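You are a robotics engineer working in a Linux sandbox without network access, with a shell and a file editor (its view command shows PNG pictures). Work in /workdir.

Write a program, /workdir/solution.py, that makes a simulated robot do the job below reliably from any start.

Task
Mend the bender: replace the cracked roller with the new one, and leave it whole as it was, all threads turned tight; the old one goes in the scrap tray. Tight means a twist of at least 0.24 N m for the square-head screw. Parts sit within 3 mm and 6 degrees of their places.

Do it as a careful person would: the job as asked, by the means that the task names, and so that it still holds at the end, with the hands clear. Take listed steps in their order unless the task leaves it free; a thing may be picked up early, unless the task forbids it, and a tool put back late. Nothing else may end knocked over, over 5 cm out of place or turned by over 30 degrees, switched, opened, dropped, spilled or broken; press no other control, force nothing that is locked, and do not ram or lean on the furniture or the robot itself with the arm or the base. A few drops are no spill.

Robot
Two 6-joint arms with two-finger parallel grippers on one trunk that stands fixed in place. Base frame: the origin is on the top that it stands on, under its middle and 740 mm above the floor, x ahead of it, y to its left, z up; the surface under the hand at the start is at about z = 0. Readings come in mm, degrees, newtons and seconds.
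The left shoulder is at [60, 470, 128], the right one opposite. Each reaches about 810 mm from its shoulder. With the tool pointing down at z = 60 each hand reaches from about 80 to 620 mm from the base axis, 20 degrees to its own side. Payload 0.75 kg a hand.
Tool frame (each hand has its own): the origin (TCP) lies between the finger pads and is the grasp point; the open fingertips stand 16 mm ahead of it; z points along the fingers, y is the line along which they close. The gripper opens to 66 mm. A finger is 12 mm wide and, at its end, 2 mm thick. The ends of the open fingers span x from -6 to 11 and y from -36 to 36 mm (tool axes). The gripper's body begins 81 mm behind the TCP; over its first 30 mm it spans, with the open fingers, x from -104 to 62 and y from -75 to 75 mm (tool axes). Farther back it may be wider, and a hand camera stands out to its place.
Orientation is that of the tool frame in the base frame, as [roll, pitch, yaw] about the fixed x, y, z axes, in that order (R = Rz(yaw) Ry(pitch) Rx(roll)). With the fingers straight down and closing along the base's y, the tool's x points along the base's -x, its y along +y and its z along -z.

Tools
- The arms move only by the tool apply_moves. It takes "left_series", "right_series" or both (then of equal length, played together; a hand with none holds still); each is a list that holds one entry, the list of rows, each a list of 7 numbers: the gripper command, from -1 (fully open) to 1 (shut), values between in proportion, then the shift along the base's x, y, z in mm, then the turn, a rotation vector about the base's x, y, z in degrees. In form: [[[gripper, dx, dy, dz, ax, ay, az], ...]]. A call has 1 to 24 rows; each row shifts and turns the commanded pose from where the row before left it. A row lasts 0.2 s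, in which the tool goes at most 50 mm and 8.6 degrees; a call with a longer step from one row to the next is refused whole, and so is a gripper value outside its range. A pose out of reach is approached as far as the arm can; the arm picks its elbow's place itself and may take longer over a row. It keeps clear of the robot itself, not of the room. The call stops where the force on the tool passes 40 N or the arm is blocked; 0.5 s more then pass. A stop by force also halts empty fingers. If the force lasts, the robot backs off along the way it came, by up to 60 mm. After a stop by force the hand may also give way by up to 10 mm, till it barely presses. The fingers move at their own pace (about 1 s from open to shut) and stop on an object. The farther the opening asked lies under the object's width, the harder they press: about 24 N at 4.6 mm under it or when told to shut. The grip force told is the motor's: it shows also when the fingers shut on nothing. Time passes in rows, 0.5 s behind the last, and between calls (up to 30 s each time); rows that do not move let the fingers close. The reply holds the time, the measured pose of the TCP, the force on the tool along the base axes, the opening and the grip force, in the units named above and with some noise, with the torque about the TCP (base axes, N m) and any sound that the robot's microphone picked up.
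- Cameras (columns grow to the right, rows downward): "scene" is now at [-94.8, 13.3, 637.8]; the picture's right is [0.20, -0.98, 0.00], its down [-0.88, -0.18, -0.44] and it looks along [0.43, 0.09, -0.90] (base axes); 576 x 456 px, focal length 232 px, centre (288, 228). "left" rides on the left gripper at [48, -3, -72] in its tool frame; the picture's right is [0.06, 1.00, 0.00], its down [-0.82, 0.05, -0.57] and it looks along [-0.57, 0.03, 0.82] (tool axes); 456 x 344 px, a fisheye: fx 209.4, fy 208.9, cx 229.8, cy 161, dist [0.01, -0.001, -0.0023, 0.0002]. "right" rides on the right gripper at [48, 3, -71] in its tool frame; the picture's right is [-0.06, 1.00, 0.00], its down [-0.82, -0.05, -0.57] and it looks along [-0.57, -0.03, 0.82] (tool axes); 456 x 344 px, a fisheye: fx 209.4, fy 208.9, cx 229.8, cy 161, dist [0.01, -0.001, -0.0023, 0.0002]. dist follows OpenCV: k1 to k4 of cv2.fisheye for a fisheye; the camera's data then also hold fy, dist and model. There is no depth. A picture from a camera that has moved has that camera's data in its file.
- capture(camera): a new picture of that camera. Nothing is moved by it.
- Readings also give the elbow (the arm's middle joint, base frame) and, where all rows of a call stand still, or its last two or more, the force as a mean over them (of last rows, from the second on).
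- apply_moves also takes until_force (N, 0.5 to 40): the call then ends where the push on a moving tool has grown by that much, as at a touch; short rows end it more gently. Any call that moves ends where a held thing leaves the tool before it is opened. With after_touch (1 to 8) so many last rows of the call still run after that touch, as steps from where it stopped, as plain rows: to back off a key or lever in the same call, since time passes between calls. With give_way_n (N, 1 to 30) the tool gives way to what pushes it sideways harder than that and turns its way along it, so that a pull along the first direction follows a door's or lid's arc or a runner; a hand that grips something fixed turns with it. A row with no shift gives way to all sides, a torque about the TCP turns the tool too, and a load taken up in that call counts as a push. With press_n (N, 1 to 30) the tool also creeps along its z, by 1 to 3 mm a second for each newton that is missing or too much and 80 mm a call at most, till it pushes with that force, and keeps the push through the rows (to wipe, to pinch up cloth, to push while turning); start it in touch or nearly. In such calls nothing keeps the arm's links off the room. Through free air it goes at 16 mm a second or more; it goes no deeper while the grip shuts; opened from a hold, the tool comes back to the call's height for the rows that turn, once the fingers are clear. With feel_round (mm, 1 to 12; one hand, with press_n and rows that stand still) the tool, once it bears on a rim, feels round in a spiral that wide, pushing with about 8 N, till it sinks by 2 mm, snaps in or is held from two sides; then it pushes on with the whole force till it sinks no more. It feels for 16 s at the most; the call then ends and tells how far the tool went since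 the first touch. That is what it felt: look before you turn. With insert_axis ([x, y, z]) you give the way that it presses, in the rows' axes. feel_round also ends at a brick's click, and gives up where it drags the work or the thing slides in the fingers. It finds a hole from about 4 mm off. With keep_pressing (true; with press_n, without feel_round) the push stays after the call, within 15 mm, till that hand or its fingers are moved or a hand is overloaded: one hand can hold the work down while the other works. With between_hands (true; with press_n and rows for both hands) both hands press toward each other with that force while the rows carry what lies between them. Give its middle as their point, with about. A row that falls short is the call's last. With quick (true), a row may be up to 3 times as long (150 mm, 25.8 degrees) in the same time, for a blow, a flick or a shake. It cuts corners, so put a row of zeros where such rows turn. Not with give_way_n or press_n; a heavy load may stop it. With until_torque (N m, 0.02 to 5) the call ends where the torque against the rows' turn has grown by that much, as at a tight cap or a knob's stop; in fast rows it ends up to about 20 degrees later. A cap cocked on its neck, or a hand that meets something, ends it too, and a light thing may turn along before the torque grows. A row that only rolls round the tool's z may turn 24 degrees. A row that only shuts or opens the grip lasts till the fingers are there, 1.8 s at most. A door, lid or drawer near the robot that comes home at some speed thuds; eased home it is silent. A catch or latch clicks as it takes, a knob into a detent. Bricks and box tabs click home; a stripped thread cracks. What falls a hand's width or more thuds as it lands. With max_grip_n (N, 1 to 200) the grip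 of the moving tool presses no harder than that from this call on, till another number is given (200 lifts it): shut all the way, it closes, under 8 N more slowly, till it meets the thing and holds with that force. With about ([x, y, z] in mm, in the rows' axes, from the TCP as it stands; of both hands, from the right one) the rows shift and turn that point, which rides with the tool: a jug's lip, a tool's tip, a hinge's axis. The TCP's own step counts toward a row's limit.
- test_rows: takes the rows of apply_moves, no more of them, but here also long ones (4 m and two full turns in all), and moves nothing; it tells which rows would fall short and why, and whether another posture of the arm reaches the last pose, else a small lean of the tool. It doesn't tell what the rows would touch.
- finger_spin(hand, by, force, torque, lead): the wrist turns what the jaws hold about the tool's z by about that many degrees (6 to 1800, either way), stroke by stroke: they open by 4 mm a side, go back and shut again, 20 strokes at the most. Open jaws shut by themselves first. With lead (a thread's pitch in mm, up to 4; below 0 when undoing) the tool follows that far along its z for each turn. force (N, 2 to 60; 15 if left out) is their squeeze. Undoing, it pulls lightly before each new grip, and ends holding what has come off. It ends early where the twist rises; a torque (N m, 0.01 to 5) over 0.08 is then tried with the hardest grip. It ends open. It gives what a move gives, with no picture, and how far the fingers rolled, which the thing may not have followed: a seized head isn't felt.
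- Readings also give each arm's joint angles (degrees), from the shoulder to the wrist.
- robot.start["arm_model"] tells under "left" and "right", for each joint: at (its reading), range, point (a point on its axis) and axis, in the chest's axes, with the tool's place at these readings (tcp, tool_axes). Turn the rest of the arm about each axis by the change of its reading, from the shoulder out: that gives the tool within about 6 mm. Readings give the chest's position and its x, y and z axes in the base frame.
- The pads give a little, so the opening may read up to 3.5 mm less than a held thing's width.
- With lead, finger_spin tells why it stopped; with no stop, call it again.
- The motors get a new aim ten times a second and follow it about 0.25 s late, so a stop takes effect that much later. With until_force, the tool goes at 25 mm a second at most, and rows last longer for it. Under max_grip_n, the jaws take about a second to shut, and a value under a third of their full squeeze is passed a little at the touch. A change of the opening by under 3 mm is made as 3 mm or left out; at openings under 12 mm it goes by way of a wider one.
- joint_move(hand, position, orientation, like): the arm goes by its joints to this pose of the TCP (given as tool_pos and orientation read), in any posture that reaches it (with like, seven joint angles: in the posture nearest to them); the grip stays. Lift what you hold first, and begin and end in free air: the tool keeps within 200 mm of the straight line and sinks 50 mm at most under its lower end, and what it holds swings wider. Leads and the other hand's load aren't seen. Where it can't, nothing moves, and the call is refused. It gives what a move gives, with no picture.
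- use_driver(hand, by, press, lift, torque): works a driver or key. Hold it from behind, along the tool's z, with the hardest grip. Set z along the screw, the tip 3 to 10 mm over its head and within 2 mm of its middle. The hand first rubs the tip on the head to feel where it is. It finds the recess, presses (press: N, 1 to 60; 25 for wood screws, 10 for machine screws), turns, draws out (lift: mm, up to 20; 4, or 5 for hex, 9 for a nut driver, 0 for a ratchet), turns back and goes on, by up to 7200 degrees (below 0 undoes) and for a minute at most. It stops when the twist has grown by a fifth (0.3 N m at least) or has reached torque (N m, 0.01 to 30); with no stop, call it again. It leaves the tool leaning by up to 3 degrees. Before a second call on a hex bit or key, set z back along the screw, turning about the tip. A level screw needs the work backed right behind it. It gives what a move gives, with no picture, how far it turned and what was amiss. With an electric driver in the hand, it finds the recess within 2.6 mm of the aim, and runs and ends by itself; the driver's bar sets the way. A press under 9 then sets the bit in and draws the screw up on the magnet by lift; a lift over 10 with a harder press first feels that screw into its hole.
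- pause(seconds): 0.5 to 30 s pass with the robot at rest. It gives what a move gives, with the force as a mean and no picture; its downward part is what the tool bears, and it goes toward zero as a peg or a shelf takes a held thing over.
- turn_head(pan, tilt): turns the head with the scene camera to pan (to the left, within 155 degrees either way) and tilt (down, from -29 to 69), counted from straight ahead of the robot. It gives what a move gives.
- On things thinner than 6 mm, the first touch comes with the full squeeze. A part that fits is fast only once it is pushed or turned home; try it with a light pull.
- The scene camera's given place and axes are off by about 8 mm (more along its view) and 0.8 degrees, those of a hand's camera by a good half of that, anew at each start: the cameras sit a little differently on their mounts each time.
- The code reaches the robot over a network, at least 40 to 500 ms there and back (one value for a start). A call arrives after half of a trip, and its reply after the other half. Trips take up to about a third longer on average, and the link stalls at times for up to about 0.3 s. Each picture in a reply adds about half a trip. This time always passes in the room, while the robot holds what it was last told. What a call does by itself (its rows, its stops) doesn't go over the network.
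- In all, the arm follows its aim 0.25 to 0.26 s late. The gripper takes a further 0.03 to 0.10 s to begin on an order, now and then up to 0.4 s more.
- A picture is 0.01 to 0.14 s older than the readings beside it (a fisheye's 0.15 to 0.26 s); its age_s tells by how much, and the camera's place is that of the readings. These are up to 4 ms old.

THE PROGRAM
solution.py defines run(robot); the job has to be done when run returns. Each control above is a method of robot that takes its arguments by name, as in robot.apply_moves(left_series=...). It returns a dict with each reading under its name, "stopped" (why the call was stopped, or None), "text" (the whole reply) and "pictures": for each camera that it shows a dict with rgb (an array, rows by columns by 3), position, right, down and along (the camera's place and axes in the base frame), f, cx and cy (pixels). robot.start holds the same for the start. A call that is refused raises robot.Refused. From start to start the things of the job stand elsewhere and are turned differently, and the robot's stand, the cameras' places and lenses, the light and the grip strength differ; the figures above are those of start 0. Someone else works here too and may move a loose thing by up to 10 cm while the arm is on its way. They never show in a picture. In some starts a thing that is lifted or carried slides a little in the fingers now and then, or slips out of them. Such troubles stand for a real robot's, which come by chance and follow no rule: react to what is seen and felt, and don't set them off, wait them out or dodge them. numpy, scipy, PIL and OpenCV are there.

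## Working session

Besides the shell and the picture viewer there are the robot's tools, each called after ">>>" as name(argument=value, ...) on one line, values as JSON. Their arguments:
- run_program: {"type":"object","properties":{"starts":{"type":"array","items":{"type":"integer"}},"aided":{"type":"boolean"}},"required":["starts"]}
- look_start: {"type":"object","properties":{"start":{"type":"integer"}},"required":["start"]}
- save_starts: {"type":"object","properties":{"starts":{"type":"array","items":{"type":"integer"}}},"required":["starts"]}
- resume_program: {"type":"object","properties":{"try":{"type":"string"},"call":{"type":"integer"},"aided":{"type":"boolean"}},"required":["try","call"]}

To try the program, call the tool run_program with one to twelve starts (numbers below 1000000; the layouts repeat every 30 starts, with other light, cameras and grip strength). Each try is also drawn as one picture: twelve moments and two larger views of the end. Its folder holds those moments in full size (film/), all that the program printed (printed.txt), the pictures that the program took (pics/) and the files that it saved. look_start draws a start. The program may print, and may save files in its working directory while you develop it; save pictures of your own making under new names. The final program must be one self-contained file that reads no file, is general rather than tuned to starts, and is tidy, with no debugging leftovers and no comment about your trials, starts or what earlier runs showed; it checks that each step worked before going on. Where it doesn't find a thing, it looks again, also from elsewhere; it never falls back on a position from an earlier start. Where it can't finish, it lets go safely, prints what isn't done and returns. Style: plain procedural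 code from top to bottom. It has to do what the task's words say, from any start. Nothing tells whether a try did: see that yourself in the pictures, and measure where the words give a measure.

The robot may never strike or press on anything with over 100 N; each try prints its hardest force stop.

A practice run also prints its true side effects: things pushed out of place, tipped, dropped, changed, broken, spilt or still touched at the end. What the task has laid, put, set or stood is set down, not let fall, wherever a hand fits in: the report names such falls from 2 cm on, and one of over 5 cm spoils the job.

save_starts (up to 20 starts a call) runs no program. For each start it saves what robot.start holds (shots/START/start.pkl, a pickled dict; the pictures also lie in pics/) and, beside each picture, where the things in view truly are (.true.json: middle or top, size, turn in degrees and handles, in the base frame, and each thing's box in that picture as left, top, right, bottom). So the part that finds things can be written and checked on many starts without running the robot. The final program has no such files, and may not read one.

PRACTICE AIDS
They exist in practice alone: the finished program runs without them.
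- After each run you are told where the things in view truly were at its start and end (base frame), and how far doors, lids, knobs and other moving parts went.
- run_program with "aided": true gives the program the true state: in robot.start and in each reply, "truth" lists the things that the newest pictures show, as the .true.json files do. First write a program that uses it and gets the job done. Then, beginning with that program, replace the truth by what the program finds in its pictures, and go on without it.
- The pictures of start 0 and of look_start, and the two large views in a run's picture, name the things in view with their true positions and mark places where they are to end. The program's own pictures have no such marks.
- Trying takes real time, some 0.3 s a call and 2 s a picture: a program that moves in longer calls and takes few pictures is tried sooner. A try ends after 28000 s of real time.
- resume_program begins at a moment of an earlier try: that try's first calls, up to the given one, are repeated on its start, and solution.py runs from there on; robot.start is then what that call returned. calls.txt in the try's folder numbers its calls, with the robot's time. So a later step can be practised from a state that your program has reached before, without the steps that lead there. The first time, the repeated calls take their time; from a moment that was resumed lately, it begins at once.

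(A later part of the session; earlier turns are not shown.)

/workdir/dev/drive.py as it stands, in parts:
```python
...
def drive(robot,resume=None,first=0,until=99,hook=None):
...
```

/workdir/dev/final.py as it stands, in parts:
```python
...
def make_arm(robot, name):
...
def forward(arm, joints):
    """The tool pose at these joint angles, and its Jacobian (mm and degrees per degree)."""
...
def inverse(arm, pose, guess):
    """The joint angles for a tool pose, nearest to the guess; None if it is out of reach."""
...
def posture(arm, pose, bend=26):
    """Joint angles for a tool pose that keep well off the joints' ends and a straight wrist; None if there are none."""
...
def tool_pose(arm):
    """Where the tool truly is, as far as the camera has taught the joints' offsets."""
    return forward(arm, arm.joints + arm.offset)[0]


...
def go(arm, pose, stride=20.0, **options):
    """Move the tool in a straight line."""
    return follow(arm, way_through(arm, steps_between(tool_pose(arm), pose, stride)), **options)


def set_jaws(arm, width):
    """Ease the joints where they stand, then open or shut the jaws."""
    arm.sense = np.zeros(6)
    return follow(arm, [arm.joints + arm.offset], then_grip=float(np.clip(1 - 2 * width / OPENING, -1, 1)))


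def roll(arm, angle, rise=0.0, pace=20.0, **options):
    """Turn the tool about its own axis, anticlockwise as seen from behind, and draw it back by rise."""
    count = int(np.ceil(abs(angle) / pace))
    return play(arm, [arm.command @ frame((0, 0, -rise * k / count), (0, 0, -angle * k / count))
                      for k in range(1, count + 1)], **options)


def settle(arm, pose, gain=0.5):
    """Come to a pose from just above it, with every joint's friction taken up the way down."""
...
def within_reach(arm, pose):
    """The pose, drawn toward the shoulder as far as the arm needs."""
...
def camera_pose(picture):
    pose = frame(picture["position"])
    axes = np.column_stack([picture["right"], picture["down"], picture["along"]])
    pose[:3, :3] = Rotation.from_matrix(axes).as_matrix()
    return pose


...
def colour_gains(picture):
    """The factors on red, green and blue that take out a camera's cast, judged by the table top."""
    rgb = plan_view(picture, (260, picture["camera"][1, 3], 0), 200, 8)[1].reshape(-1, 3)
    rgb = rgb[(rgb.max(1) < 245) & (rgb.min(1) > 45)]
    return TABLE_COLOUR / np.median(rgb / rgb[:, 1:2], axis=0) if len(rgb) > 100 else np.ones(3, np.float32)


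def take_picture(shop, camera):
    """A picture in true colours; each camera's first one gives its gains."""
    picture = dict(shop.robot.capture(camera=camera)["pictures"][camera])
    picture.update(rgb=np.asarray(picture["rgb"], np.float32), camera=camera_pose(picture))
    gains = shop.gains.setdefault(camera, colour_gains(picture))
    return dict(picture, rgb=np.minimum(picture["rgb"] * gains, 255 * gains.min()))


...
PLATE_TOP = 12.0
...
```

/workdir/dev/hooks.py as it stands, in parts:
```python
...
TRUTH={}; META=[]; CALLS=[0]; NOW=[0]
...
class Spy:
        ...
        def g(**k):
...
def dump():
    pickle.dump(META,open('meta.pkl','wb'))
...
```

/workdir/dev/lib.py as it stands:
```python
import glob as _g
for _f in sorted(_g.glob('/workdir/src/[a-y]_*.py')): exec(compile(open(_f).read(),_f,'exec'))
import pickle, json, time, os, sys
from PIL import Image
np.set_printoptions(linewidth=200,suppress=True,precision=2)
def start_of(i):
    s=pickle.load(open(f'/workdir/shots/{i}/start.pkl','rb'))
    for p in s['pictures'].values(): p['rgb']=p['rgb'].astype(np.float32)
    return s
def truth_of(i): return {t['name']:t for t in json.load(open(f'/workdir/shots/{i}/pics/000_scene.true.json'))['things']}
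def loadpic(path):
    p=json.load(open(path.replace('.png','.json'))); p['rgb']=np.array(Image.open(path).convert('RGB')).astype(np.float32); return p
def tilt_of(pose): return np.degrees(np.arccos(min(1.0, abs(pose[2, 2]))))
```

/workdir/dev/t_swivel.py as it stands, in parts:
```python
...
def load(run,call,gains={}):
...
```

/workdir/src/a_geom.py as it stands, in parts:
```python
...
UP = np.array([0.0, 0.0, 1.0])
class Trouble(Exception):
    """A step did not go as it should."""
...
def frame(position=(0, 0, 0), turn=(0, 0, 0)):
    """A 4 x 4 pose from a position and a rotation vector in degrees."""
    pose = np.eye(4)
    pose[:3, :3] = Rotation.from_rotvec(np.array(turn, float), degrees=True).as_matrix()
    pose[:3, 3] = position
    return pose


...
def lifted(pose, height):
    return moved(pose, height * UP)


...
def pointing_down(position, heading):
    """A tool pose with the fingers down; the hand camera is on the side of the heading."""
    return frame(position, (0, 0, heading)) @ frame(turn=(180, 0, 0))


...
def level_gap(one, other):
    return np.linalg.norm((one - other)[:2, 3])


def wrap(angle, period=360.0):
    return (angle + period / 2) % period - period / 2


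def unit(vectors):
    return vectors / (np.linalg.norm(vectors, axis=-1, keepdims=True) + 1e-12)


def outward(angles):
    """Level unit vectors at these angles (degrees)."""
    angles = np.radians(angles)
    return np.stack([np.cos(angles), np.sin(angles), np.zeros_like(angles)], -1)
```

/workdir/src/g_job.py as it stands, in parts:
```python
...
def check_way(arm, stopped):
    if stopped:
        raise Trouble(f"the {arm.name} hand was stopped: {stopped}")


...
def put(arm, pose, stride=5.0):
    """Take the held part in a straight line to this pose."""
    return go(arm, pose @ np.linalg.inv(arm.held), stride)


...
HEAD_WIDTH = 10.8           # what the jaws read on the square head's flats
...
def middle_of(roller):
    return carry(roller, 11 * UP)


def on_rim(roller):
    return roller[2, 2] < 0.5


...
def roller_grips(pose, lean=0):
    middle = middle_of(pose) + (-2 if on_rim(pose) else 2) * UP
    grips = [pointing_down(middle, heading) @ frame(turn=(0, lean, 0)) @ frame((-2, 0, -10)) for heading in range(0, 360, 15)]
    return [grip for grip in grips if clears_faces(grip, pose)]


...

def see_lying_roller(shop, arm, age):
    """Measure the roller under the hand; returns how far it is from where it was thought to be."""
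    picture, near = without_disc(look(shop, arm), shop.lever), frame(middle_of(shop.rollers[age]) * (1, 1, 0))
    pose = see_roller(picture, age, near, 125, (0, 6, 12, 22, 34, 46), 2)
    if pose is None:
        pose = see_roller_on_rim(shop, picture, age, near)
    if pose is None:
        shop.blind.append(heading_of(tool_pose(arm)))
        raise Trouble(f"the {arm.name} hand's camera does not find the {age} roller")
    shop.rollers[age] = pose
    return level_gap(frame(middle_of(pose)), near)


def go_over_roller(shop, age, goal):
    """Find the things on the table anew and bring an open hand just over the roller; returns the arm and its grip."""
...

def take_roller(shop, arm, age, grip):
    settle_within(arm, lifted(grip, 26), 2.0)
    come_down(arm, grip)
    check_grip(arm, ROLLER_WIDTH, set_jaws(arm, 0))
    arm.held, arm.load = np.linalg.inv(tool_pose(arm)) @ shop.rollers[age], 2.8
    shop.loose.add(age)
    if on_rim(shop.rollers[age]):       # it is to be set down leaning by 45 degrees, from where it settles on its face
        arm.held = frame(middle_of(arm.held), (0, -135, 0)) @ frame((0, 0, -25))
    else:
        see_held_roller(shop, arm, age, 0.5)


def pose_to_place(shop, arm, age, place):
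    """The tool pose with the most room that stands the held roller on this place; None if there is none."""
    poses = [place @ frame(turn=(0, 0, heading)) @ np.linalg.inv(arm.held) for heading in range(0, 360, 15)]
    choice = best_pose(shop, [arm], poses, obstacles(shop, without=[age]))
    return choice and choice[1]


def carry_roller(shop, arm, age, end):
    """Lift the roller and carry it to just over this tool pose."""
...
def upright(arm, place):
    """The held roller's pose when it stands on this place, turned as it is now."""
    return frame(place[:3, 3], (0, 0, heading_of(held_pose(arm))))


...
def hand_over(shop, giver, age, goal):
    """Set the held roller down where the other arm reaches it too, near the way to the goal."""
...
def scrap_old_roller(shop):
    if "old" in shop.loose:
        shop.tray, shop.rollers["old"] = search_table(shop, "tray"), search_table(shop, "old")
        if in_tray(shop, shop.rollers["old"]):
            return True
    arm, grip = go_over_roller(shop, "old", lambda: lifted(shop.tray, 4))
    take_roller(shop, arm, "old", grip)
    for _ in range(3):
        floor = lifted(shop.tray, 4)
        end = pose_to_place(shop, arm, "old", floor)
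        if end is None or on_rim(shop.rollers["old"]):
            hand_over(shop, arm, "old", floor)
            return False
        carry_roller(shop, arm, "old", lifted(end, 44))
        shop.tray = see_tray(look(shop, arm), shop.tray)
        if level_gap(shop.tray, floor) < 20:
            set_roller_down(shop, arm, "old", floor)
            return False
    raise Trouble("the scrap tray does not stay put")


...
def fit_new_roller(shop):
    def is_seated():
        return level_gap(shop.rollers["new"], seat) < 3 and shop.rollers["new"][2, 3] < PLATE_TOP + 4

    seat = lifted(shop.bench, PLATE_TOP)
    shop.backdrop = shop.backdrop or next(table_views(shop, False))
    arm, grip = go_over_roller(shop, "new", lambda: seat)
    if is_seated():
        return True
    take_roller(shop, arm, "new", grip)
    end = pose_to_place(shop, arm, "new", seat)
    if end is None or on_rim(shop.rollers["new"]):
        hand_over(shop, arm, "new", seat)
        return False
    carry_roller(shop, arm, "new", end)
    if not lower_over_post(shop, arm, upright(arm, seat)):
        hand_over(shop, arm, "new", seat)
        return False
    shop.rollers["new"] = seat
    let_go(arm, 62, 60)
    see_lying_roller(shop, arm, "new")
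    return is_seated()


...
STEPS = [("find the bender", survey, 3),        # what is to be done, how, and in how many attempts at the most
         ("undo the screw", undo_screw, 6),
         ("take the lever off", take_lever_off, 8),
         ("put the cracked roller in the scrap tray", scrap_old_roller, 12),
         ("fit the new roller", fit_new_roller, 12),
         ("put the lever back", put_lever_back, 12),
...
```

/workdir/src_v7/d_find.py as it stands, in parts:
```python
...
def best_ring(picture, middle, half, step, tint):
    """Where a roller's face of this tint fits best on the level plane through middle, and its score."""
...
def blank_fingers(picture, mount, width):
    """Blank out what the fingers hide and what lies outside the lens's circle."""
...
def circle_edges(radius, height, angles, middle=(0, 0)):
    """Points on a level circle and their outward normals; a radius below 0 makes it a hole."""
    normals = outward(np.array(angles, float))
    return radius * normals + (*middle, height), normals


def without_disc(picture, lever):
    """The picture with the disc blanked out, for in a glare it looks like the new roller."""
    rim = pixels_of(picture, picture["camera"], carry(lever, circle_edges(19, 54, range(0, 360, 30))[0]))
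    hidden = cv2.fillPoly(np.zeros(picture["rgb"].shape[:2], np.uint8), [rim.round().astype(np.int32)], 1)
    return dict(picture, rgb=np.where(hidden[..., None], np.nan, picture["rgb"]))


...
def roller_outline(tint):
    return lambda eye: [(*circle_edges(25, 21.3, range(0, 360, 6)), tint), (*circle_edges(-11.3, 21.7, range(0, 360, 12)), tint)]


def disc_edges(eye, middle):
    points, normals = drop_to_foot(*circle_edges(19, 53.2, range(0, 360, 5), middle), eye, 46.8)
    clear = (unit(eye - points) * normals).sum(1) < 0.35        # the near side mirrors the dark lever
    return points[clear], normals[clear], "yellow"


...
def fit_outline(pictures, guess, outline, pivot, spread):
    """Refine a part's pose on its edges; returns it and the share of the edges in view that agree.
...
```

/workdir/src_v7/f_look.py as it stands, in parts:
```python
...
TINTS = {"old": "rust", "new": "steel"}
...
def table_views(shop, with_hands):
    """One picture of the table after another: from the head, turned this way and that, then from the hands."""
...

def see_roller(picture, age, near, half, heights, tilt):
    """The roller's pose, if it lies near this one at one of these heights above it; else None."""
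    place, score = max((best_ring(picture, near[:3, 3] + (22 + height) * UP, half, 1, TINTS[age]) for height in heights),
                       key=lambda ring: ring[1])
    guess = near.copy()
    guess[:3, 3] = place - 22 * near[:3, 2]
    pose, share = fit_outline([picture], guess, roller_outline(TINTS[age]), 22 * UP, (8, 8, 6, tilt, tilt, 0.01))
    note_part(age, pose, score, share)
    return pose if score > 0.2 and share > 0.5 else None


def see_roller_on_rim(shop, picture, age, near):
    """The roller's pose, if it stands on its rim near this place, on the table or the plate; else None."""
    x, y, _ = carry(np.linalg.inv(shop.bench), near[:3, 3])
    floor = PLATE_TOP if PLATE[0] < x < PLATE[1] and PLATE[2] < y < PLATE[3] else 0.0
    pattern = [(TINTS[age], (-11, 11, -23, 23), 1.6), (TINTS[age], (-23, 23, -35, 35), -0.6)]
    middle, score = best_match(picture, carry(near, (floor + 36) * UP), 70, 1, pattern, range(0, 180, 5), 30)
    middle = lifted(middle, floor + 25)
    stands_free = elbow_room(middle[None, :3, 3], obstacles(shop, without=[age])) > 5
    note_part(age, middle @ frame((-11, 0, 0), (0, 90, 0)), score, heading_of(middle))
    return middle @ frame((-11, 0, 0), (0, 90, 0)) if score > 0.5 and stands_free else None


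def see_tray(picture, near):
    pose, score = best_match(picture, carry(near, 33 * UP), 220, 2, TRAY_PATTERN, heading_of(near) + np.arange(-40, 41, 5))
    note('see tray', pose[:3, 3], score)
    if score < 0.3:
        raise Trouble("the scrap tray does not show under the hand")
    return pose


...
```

View /workdir/pics/v1.png

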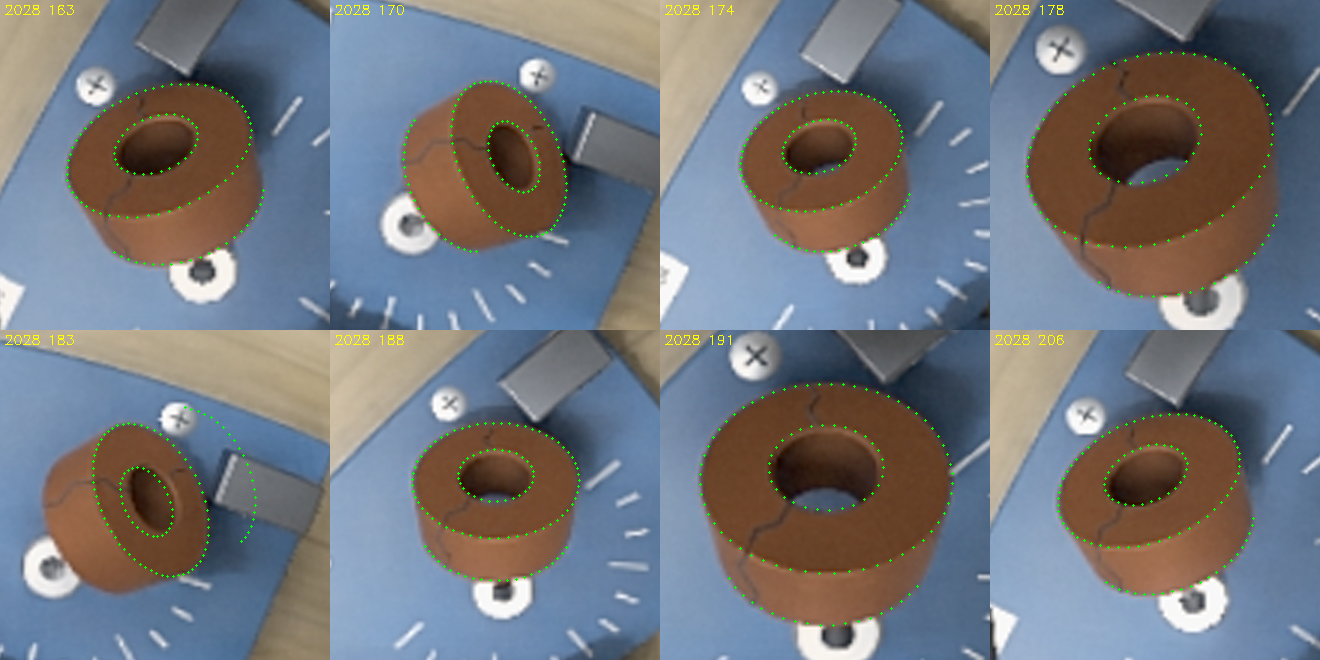

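```bash
cd /workdir && python3 - <<'E'
import re
def sub(path, old, new):
    s=open(path).read(); assert s.count(old)==1,(path,old,s.count(old)); open(path,'w').write(s.replace(old,new))
print(open('src/f_look.py').read().split('def see_roller(')[1].split('def see_tray')[0])
sub('src/d_find.py','''def disc_edges(eye, middle):''','''def leaning_outline(tint):
    """The roller's face and what shows of its foot, which tells the way it leans."""
    def edges(eye):
        points, normals = circle_edges(25, 0.7, range(0, 360, 6))
        shows = (unit(eye - points) * normals).sum(1) > 0.15
        return roller_outline(tint)(eye) + [(points[shows], normals[shows], tint)]
    return edges


def disc_edges(eye, middle):''')
sub('src/f_look.py','def see_roller(picture, age, near, half, heights, tilt):','def see_roller(picture, age, near, half, heights, tilt, least=0.5):')
sub('src/f_look.py','return pose if score > 0.2 and share > 0.5 else None','return pose if score > 0.2 and share > least else None')
sub('src/f_look.py','def see_roller_on_rim(','''def see_leaning_roller(picture, age, near):
    """The roller's pose, if it leans on something near this place; else None."""
    faces = [best_ring(picture, near[:3, 3] + height * UP, 45, 1, TINTS[age])[0] for height in (31, 43, 55)]
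    fits = []
    for way in outward(np.arange(0.0, 360, 30)):
        rings = []
        for slant in [frame(face, tilt * way) for face in faces for tilt in (24, 43, 60)]:
            view = dict(picture, camera=np.linalg.inv(slant) @ picture["camera"])
            place, score = best_ring(view, np.zeros(3), 42, 1, TINTS[age])
            rings.append((score, slant @ frame(place - 22 * UP)))
        for _, guess in sorted(rings, key=lambda ring: -ring[0])[:2]:
            fits.append(fit_outline([picture], guess, leaning_outline(TINTS[age]), 22 * UP, (8, 8, 8, 10, 10, 0.01)))
    pose, share = max(fits, key=lambda found: found[1])
    note_part(age, pose, -1, share)
    return pose if share > 0.62 and pose[2, 2] < np.cos(np.radians(12)) else None


def see_roller_on_rim(''')
sub('src/g_job.py','''def on_rim(roller):
    return roller[2, 2] < 0.5
''','''def leans(roller):
    return roller[2, 2] < np.cos(np.radians(20))
''')
sub('src/g_job.py','(-2 if on_rim(pose) else 2)','(-2 if leans(pose) else 2)')
sub('src/g_job.py','''    pose = see_roller(picture, age, near, 125, (0, 6, 12, 22, 34, 46), 2)
    if pose is None:
        pose = see_roller_on_rim(shop, picture, age, near)
    if pose is None:
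''','''    pose = next((sight for sight in roller_sights(shop, picture, age, near) if sight is not None), None)
    if pose is None:
''')
sub('src/g_job.py','def see_lying_roller(','''def roller_sights(shop, picture, age, near):
    """One reading of the picture after another, the surest first."""
    heights = (0, 6, 12, 22, 34, 46)
    yield see_roller(picture, age, near, 125, heights, 2, 0.7)
    yield see_leaning_roller(picture, age, near)
    yield see_roller(picture, age, near, 125, heights, 2)
    yield see_roller_on_rim(shop, picture, age, near)


def see_lying_roller(''')
sub('src/g_job.py','''    if on_rim(shop.rollers[age]):       # it is to be set down leaning by 45 degrees, from where it settles on its face
        arm.held = frame(middle_of(arm.held), (0, -135, 0)) @ frame((0, 0, -25))
''','''    if leans(shop.rollers[age]):
        arm.held = foothold(arm.held)
''')
sub('src/g_job.py','def take_roller(','''def foothold(roller):
    """What to stand upright for a roller held aslant: as nearly its face as the hand can lean. It then settles on that."""
    slant = wrap(np.degrees(np.arctan2(roller[0, 2], roller[2, 2])) - 8, 180) + 8
    lean = np.clip(slant, -30, 45)
    return frame(middle_of(roller), (0, 180 + lean, 0)) @ frame((0, 0, -outward(abs(slant - lean)) @ (11, 25, 0)))


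def take_roller(''')
sub('src/g_job.py','on_rim(shop.rollers["old"])','leans(shop.rollers["old"])')
sub('src/g_job.py','on_rim(shop.rollers["new"])','leans(shop.rollers["new"])')
E
grep -n "def shut_on_head" -A 13 src/g_job.py
cat >> dev/drive.py <<'E'
def drop_about(robot,age,times,kinds=('post','post','post','edge','tray','stop','rest')):
    """fault injection: let the roller go over something that it may come to lean on"""
    rng=np.random.default_rng(int(abs(robot.start['pictures']['scene']['rgb'].astype(float).sum()))+len(age)+ord(age[0]))
    k=3 if age=='old' else 4; what,step,n=STEPS[k]; left=[times]
    def faulty(shop):
        if not left[0]: return step(shop)
        if age=='new': shop.backdrop=shop.backdrop or next(table_views(shop,False))
        goal=lifted(shop.bench,PLATE_TOP)
        arm,grip=go_over_roller(shop,age,lambda: goal)
        take_roller(shop,arm,age,grip)
        note('TAKEN',age,f'tilt {tilt_of(shop.rollers[age]):.0f}',arm)
        if leans(shop.rollers[age]):
            hand_over(shop,arm,age,goal); return False
        for _ in range(60):
            kind=rng.choice(kinds); w=outward(rng.uniform(0,360)); sg=rng.choice([-1,1])
            if kind=='post': place=shop.bench@frame(rng.uniform(13,27)*w+(0,0,52))
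            elif kind=='edge': place=shop.bench@frame((-65-rng.uniform(2,16),rng.uniform(-100,20),rng.uniform(20,50)))
            elif kind=='tray': place=shop.tray@frame((rng.uniform(-40,40),sg*(58+rng.uniform(3,16)),44) if rng.random()<.5 else (sg*(73+rng.uniform(3,16)),rng.uniform(-30,30),44))
            elif kind=='stop': place=shop.bench@frame((-46+rng.uniform(10,22),rng.uniform(50,66),52))
            else: place=shop.bench@frame((rng.uniform(-28,-8),-120+sg*rng.uniform(10,20),56))
            end=pose_to_place(shop,arm,age,place)
            if end is not None: break
        else:
            hand_over(shop,arm,age,goal); return False
        carry_roller(shop,arm,age,end); put(arm,upright(arm,place))
        note('LETFALL',age,kind); left[0]-=1
        set_jaws(arm,66); go(arm,within_reach(arm,lifted(tool_pose(arm),60)),10.0); arm.held,arm.load=None,0.0
        take_picture(shop,arm.name); note('LIES',age,kind,TRUTH.get('cracked roller' if age=='old' else 'new roller'))
        raise Trouble('injected')
    STEPS[k]=(what,faulty,n+4*times)
E
cat > dev/t_lean3.py <<'E'
exec(open('/workdir/dev/data.py').read())
import glob
from multiprocessing import Pool
LAST=[]
def note_part(name,pose,score,share): LAST.append((pose,score,share))
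def note(*a): pass
def items(d):
    M=pickle.load(open(d+'/meta.pkl','rb')); G={}; out=[]
    L=[x for x in M if 'cracked roller' in x['truth']]
    if not L: return out
    L=L[0]['truth']['cracked roller']
    for m in M:
        p=dict(m['pic']); p['rgb']=p['rgb'].astype(np.float32); p['camera']=camera_pose(p)
        if m['name'] not in G: G[m['name']]=colour_gains(p)
        if 'see_lying_roller' not in m['stack'] or 'tool' not in m: continue
        best=None
        for age,nm in (('new','new roller'),('old','cracked roller')):
            t=m['truth'].get(nm)
            if t and level_gap(m['tool'],frame(t['centre']))<45: best=(age,t)
        if not best: continue
        age,t=best; g=G[m['name']]; p['rgb']=np.minimum(p['rgb']*g,255*g.min()); raw=p['rgb']
        p['rgb']=blank_fingers(p,np.linalg.inv(m['tool'])@m['camera'],m['width']); p['camera']=m['camera']
        if 'bending lever' in m['truth'] and 'cover disc' in m['truth']: p=without_disc(p,frame(np.array(m['truth']['cover disc']['centre'])*[1,1,0]-np.array(L['centre'])*[1,1,0]+m['bench'][:3,3]))
        c=np.array(t['centre'])-np.array(L['centre'])*[1,1,0]+m['bench'][:3,3]
        out.append(dict(run=os.path.basename(d),call=m['call'],age=age,p=p,raw=raw,c=c,tilt=min(t['tilt'],180-t['tilt']),bench=m['bench']))
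    return out
def one(m):
    near=frame(m['c']*[1,1,0]+np.r_[np.random.default_rng(m['call']).normal(0,5,2),0]); LAST.clear()
    see_roller(m['p'],m['age'],near,125,(0,6,12,22,34,46),2); f=LAST[-1]
    t=time.process_time(); see_leaning_roller(m['p'],m['age'],near); l=LAST[-1]
    return dict(run=m['run'],call=m['call'],age=m['age'],tilt=m['tilt'],c=m['c'],flat=f,lean=l,t=time.process_time()-t)
def work(d): return [one(m) for m in items(d)[:int(os.environ.get('MOST',99))]]
if __name__=='__main__':
    cv2.setNumThreads(1)
    ds=[d for pat in sys.argv[2:] for d in sorted(glob.glob('/workdir/runs/'+pat)) if os.path.exists(d+'/meta.pkl')]
    with Pool(os.cpu_count()) as P: R=sum(P.map(work,ds,1),[])
    pickle.dump(R,open(sys.argv[1],'wb')); print(len(R),np.mean([r['t'] for r in R]))
E
nproc; OMP_NUM_THREADS=1 MOST=14 timeout 560 python3 dev/t_lean3.py /tmp/l3.pkl '057_*' '054_*' '051_*'
```

```text
picture, age, near, half, heights, tilt):
    """The roller's pose, if it lies near this one at one of these heights above it; else None."""
    place, score = max((best_ring(picture, near[:3, 3] + (22 + height) * UP, half, 1, TINTS[age]) for height in heights),
                       key=lambda ring: ring[1])
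    guess = near.copy()
    guess[:3, 3] = place - 22 * near[:3, 2]
    pose, share = fit_outline([picture], guess, roller_outline(TINTS[age]), 22 * UP, (8, 8, 6, tilt, tilt, 0.01))
    note_part(age, pose, score, share)
    return pose if score > 0.2 and share > 0.5 else None


def see_roller_on_rim(shop, picture, age, near):
    """The roller's pose, if it stands on its rim near this place, on the table or the plate; else None."""
    x, y, _ = carry(np.linalg.inv(shop.bench), near[:3, 3])
    floor = PLATE_TOP if PLATE[0] < x < PLATE[1] and PLATE[2] < y < PLATE[3] else 0.0
    pattern = [(TINTS[age], (-11, 11, -23, 23), 1.6), (TINTS[age], (-23, 23, -35, 35), -0.6)]
    middle, score = best_match(picture, carry(near, (floor + 36) * UP), 70, 1, pattern, range(0, 180, 5), 30)
    middle = lifted(middle, floor + 25)
    stands_free = elbow_room(middle[None, :3, 3], obstacles(shop, without=[age])) > 5
    note_part(age, middle @ frame((-11, 0, 0), (0, 90, 0)), score, heading_of(middle))
    return middle @ frame((-11, 0, 0), (0, 90, 0)) if score > 0.5 and stands_free else None



125:def shut_on_head(arm):
126-    """Shut the jaws on the screw; where they catch its wider flange, again from higher up."""
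127-    for _ in range(2):
128-        set_jaws(arm, 0)
129-        if arm.width < HEAD_WIDTH + 3.5:
130-            return
131-        note('flange', arm)
132-        set_jaws(arm, 34)
133-        check_way(arm, settle(arm, lifted(tool_pose(arm), 2.5)))
134-    set_jaws(arm, 0)
135-
136-
137-def grip_afresh(shop, arm, heading, back, height):
138-    """Open the jaws, turn them back by so much to this heading and shut them on the head again."""
2
232 1.3818229136422417
```

```bash
cd /workdir && cat > dev/r_lean.py <<'E'
exec(open('/workdir/dev/data.py').read())
R=pickle.load(open(sys.argv[1],'rb'))
for age in ('old','new'):
    F=[r for r in R if r['age']==age and r['tilt']<8]
    if F:
        print(age,'flat n',len(F),'flat share pct',np.percentile([r['flat'][2] for r in F],[0,2,10,50]).round(2))
        T=[r['lean'][2] for r in F if tilt_of(r['lean'][0])>12]
        print('   leaning fits with tilt>12:',len(T),np.sort(T)[-8:].round(2))
for r in R:
    if r['tilt']>=8 or r['flat'][2]<0.7:
        f,l=r['flat'],r['lean']
        print(r['run'],r['call'],r['age'],'tilt',r['tilt'],'z',r['c'][2].round(0),'| flat %.2f %.2f t%.0f'%(f[1],f[2],tilt_of(f[0])),(middle_of(f[0])-r['c']).round(0),'| lean %.2f t%.0f'%(l[2],tilt_of(l[0])),(middle_of(l[0])-r['c']).round(0))
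E
python3 dev/r_lean.py /tmp/l3.pkl
```

```text
old flat n 62 flat share pct [0.77 0.78 0.8  0.83]
   leaning fits with tilt>12: 0 []
new flat n 129 flat share pct [0.6  0.65 0.72 0.86]
   leaning fits with tilt>12: 14 [0.77 0.77 0.79 0.8  0.8  0.81 0.82 0.83]
054_start261 211 new tilt 90 z 25.0 | flat 0.13 0.13 t1 [ 10. -14. -22.] | lean 0.35 t73 [ 6. -4.  2.]
054_start261 217 new tilt 90 z 25.0 | flat 0.12 0.12 t0 [  1. -17. -13.] | lean 0.32 t72 [  5. -13.   4.]
054_start261 221 new tilt 90 z 25.0 | flat 0.12 0.16 t1 [ -1.  -2. -19.] | lean 0.27 t67 [  4. -13.  -6.]
054_start261 224 new tilt 90 z 25.0 | flat 0.15 0.17 t1 [ -0.  -1. -20.] | lean 0.21 t34 [-1.  8.  8.]
054_start261 230 new tilt 90 z 25.0 | flat 0.13 0.13 t0 [ -3. -18. -14.] | lean 0.30 t73 [ -2. -14.  -6.]
054_start261 234 new tilt 90 z 25.0 | flat 0.13 0.12 t2 [ -1.  -2. -20.] | lean 0.26 t71 [  6. -14.  20.]
054_start261 237 new tilt 90 z 25.0 | flat 0.15 0.11 t1 [ -0.  -1. -20.] | lean 0.27 t73 [ -2.  14. -16.]
054_start261 243 new tilt 90 z 25.0 | flat 0.14 0.16 t1 [ -4. -19. -22.] | lean 0.30 t65 [ 8. -8. 18.]
054_start261 247 new tilt 90 z 25.0 | flat 0.12 0.12 t1 [ -1.  -1. -17.] | lean 0.28 t71 [  5. -14.  20.]
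054_start261 250 new tilt 90 z 25.0 | flat 0.14 0.14 t2 [  0.  -2. -22.] | lean 0.26 t73 [ -3.  13. -16.]
054_start263 217 new tilt 90 z 24.0 | flat 0.11 0.13 t1 [ -7.   7. -16.] | lean 0.22 t54 [-3.  8. -4.]
054_start263 222 new tilt 90 z 24.0 | flat 0.10 0.12 t0 [  2.   5. -13.] | lean 0.25 t44 [ -5.   5. -17.]
054_start263 226 new tilt 90 z 24.0 | flat 0.12 0.14 t1 [ -7.  15. -17.] | lean 0.28 t72 [  5.  13. -17.]
054_start269 226 new tilt 90 z 37.0 | flat 0.20 0.23 t1 [  6.  -3. -31.] | lean 0.32 t66 [-9.  2.  5.]
054_start269 232 new tilt 90 z 37.0 | flat 0.25 0.27 t1 [  1.  -5. -26.] | lean 0.35 t43 [-0. -2. -9.]
054_start269 236 new tilt 90 z 37.0 | flat 0.24 0.21 t3 [-2.  0. -7.] | lean 0.30 t41 [ 0. -2.  1.]
054_start269 290 new tilt 90 z 37.0 | flat 0.19 0.19 t1 [  4.  -1. -33.] | lean 0.33 t68 [-7.  2.  7.]
054_start269 296 new tilt 90 z 37.0 | flat 0.25 0.19 t1 [  6.  -8. -36.] | lean 0.37 t79 [-21.  -4. -15.]
054_start269 300 new tilt 90 z 37.0 | flat 0.23 0.28 t2 [-2.  0. -6.] | lean 0.33 t27 [ 1. -1. -4.]
054_start269 353 new tilt 90 z 37.0 | flat 0.19 0.23 t1 [ 11.  12. -40.] | lean 0.34 t56 [ 4. -5.  3.]
054_start269 359 new tilt 90 z 37.0 | flat 0.23 0.22 t1 [  6.  -8. -37.] | lean 0.39 t79 [-24.  -9. -16.]
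054_start269 362 new tilt 90 z 37.0 | flat 0.21 0.20 t2 [-3.  1. -7.] | lean 0.35 t37 [ 3. -2. -5.]
054_start270 150 new tilt 0 z 11.0 | flat 0.91 0.63 t0 [-3. -3. -2.] | lean 0.72 t8 [-3. -3. -1.]
054_start270 221 new tilt 90 z 37.0 | flat 0.22 0.23 t1 [ 41. -91.  -2.] | lean 0.34 t39 [  6. -26. -63.]
054_start270 227 new tilt 90 z 37.0 | flat 0.22 0.21 t2 [ 67. -95. -22.] | lean 0.29 t33 [ 2. -8. -8.]
054_start270 232 new tilt 90 z 37.0 | flat 0.19 0.26 t2 [ 40. -86. -23.] | lean 0.26 t37 [ 0.  1. -3.]
054_start271 217 new tilt 90 z 37.0 | flat 0.23 0.21 t1 [ -4.  10. -32.] | lean 0.30 t67 [ 9. -5. 13.]
054_start271 222 new tilt 90 z 37.0 | flat 0.23 0.17 t1 [  2.   1. -25.] | lean 0.31 t62 [ 11.   4. -13.]
054_start271 226 new tilt 90 z 37.0 | flat 0.25 0.24 t1 [ 14.   3. -36.] | lean 0.29 t65 [10.  7. -9.]
054_start271 231 new tilt 90 z 37.0 | flat 0.21 0.23 t0 [ -3.  -1. -19.] | lean 0.32 t66 [ 8.  5. -5.]
054_start271 235 new tilt 90 z 37.0 | flat 0.23 0.19 t1 [ -1.  -1. -11.] | lean 0.32 t36 [ 4.  1. -7.]
054_start272 143 new tilt 0 z 11.0 | flat 0.90 0.67 t0 [ -8. -14. -10.] | lean 0.79 t18 [ -9. -16.  -8.]
054_start272 199 new tilt 0 z 11.0 | flat 0.87 0.69 t2 [-5.  1.  1.] | lean 0.71 t42 [-8.  1.  2.]
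051_start253 144 new tilt 0 z 11.0 | flat 0.91 0.64 t1 [ 0. -1. -0.] | lean 0.77 t22 [ 1. -3.  0.]
051_start253 148 new tilt 0 z 11.0 | flat 0.88 0.66 t3 [-0. -0.  1.] | lean 0.74 t33 [ 1. -3.  1.]
051_start256 174 new tilt 0 z 11.0 | flat 0.76 0.69 t2 [-1. -2.  3.] | lean 0.70 t2 [-1. -2.  3.]
051_start258 141 old tilt 90 z 25.0 | flat 0.12 0.09 t1 [ 6. 18. 31.] | lean 0.27 t58 [-6.  2. -8.]
051_start258 153 old tilt 90 z 25.0 | flat 0.27 0.23 t1 [-1. -1. -9.] | lean 0.51 t76 [-10.  14.   6.]
051_start258 167 old tilt 90 z 25.0 | flat 0.14 0.13 t1 [ 2. -9. -7.] | lean 0.30 t62 [-5.  7. -5.]
051_start258 180 old tilt 90 z 25.0 | flat 0.12 0.11 t0 [ 7. 19. 33.] | lean 0.30 t58 [-5.  3. -6.]
051_start258 193 old tilt 90 z 25.0 | flat 0.26 0.24 t0 [-0. -4. -8.] | lean 0.38 t30 [-1.  0. -7.]
051_start258 207 old tilt 90 z 25.0 | flat 0.14 0.16 t1 [ 1. -8. -9.] | lean 0.31 t45 [ 0. -6. -6.]
051_start258 221 old tilt 90 z 25.0 | flat 0.12 0.11 t0 [-1. 14. 18.] | lean 0.29 t58 [-3.  4. -3.]
051_start258 233 old tilt 90 z 25.0 | flat 0.25 0.26 t0 [-0. -3. -8.] | lean 0.51 t76 [-11.  14.   8.]
051_start258 247 old tilt 90 z 25.0 | flat 0.15 0.13 t1 [ 2. -9. -6.] | lean 0.29 t62 [-4.  7. -3.]
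051_start258 261 old tilt 90 z 25.0 | flat 0.12 0.10 t0 [ 1. 15. 20.] | lean 0.29 t58 [-4.  4. -4.]
051_start258 274 old tilt 90 z 25.0 | flat 0.26 0.26 t0 [ 0. -3. -8.] | lean 0.50 t76 [-10.  13.   4.]
051_start276 144 new tilt 0 z 11.0 | flat 0.80 0.60 t1 [ 1. -2.  2.] | lean 0.67 t29 [ 1. -6.  0.]
051_start276 148 new tilt 0 z 11.0 | flat 0.72 0.69 t3 [-0. -1.  2.] | lean 0.69 t5 [ 0. -1.  2.]
```

```bash
cd /workdir && python3 - <<'E'
def sub(path, old, new):
    s=open(path).read(); assert s.count(old)==1,(path,old,s.count(old)); open(path,'w').write(s.replace(old,new))
sub('src/f_look.py','def see_roller(picture, age, near, half, heights, tilt, least=0.5):','def see_roller(picture, age, near, half, heights, tilt, sureness=0.0):')
sub('src/f_look.py','return pose if score > 0.2 and share > least else None','return pose if score > 0.2 and share > 0.5 and score * share > sureness else None')
sub('src/g_job.py','heights, 2, 0.7)','heights, 2, 0.45)')
sub('src/g_job.py','''    """Shut the jaws on the screw; where they catch its wider flange, again from higher up."""
    for _ in range(2):
        set_jaws(arm, 0)
        if arm.width < HEAD_WIDTH + 3.5:
            return
        note('flange', arm)
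        set_jaws(arm, 34)
        check_way(arm, settle(arm, lifted(tool_pose(arm), 2.5)))
    set_jaws(arm, 0)
''','''    """Shut the jaws on the screw; where they catch its corners or its wider flange, again from aslant and higher up."""
    set_jaws(arm, 0)
    for _ in range(2):
        if arm.width < HEAD_WIDTH + 3.5:
            return
        note('flange', arm)
        aslant = np.copysign(30, arm.joints[5])
        set_jaws(arm, 34)
        check_way(arm, settle(arm, lifted(tool_pose(arm), 2.5)) or roll(arm, aslant))
        set_jaws(arm, 0)
        check_way(arm, roll(arm, -aslant))
''')
E
cat > /tmp/t.py <<'E'
exec(open('/workdir/dev/lib.py').read())
from types import SimpleNamespace
s=start_of(2016); r=SimpleNamespace(start=s)
for n in ('left','right'):
    a=make_arm(r,n); P=pointing_down((255,0,80),180); j=posture(a,P)
    j2=inverse(a,P@frame(turn=(0,0,-30)),j); print(n,j.round(0),j2.round(0))
for t in (0,25,56,80,90,-25,-56,-80,-90):
    h=frame((0,0,10),(0,180+t,0))@frame((0,0,-11)); f=foothold(h)
    print(t,np.degrees(np.arctan2(-f[0,2],-f[2,2])).round(0),np.linalg.norm(f[:3,3]-middle_of(h)).round(1))
E
python3 /tmp/t.py
cat > solution.py <<'E'
exec(open('/workdir/dev/drive.py').read())
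def run(robot):
    drop_about(robot,'old',3); drop_about(robot,'new',4)
    drive(robot,until=5)
E
```

```text
left [67. 34. 69.  0. 77. 67.] [67. 34. 69.  0. 77. 97.]
right [67. 34. 69.  0. 78. 67.] [67. 34. 69.  0. 78. 37.]
0 -0.0 11.0
25 25.0 11.0
56 45.0 15.6
80 45.0 23.4
90 45.0 25.5
-25 -25.0 11.0
-56 -30.0 20.8
-80 -30.0 26.2
-90 45.0 25.5
```

```bash
cd /workdir && python3 - <<'E'
def sub(path, old, new):
    s=open(path).read(); assert s.count(old)==1,(path,old,s.count(old)); open(path,'w').write(s.replace(old,new))
sub('src/g_job.py','aslant = np.copysign(30, arm.joints[5])','aslant = np.copysign(30, -arm.joints[5] * forward(arm, arm.joints)[1][5, 5])        # away from the wrist\'s end')
E
cat > /tmp/t.py <<'E'
exec(open('/workdir/dev/lib.py').read())
s=start_of(2016); r=SimpleNamespace(start=s)
for n in ('left','right'):
  for h in (90,270):
    a=make_arm(r,n); P=pointing_down((255,0,80),h); j=posture(a,P)
    asl=np.copysign(30,-j[5]*forward(a,j)[1][5,5])
    j2=inverse(a,P@frame(turn=(0,0,-asl)),j); print(n,j[5].round(0),j2[5].round(0))
E
python3 /tmp/t.py
```

```text
left -23.0 7.0
left 157.0 127.0
right 157.0 127.0
right -23.0 7.0
```

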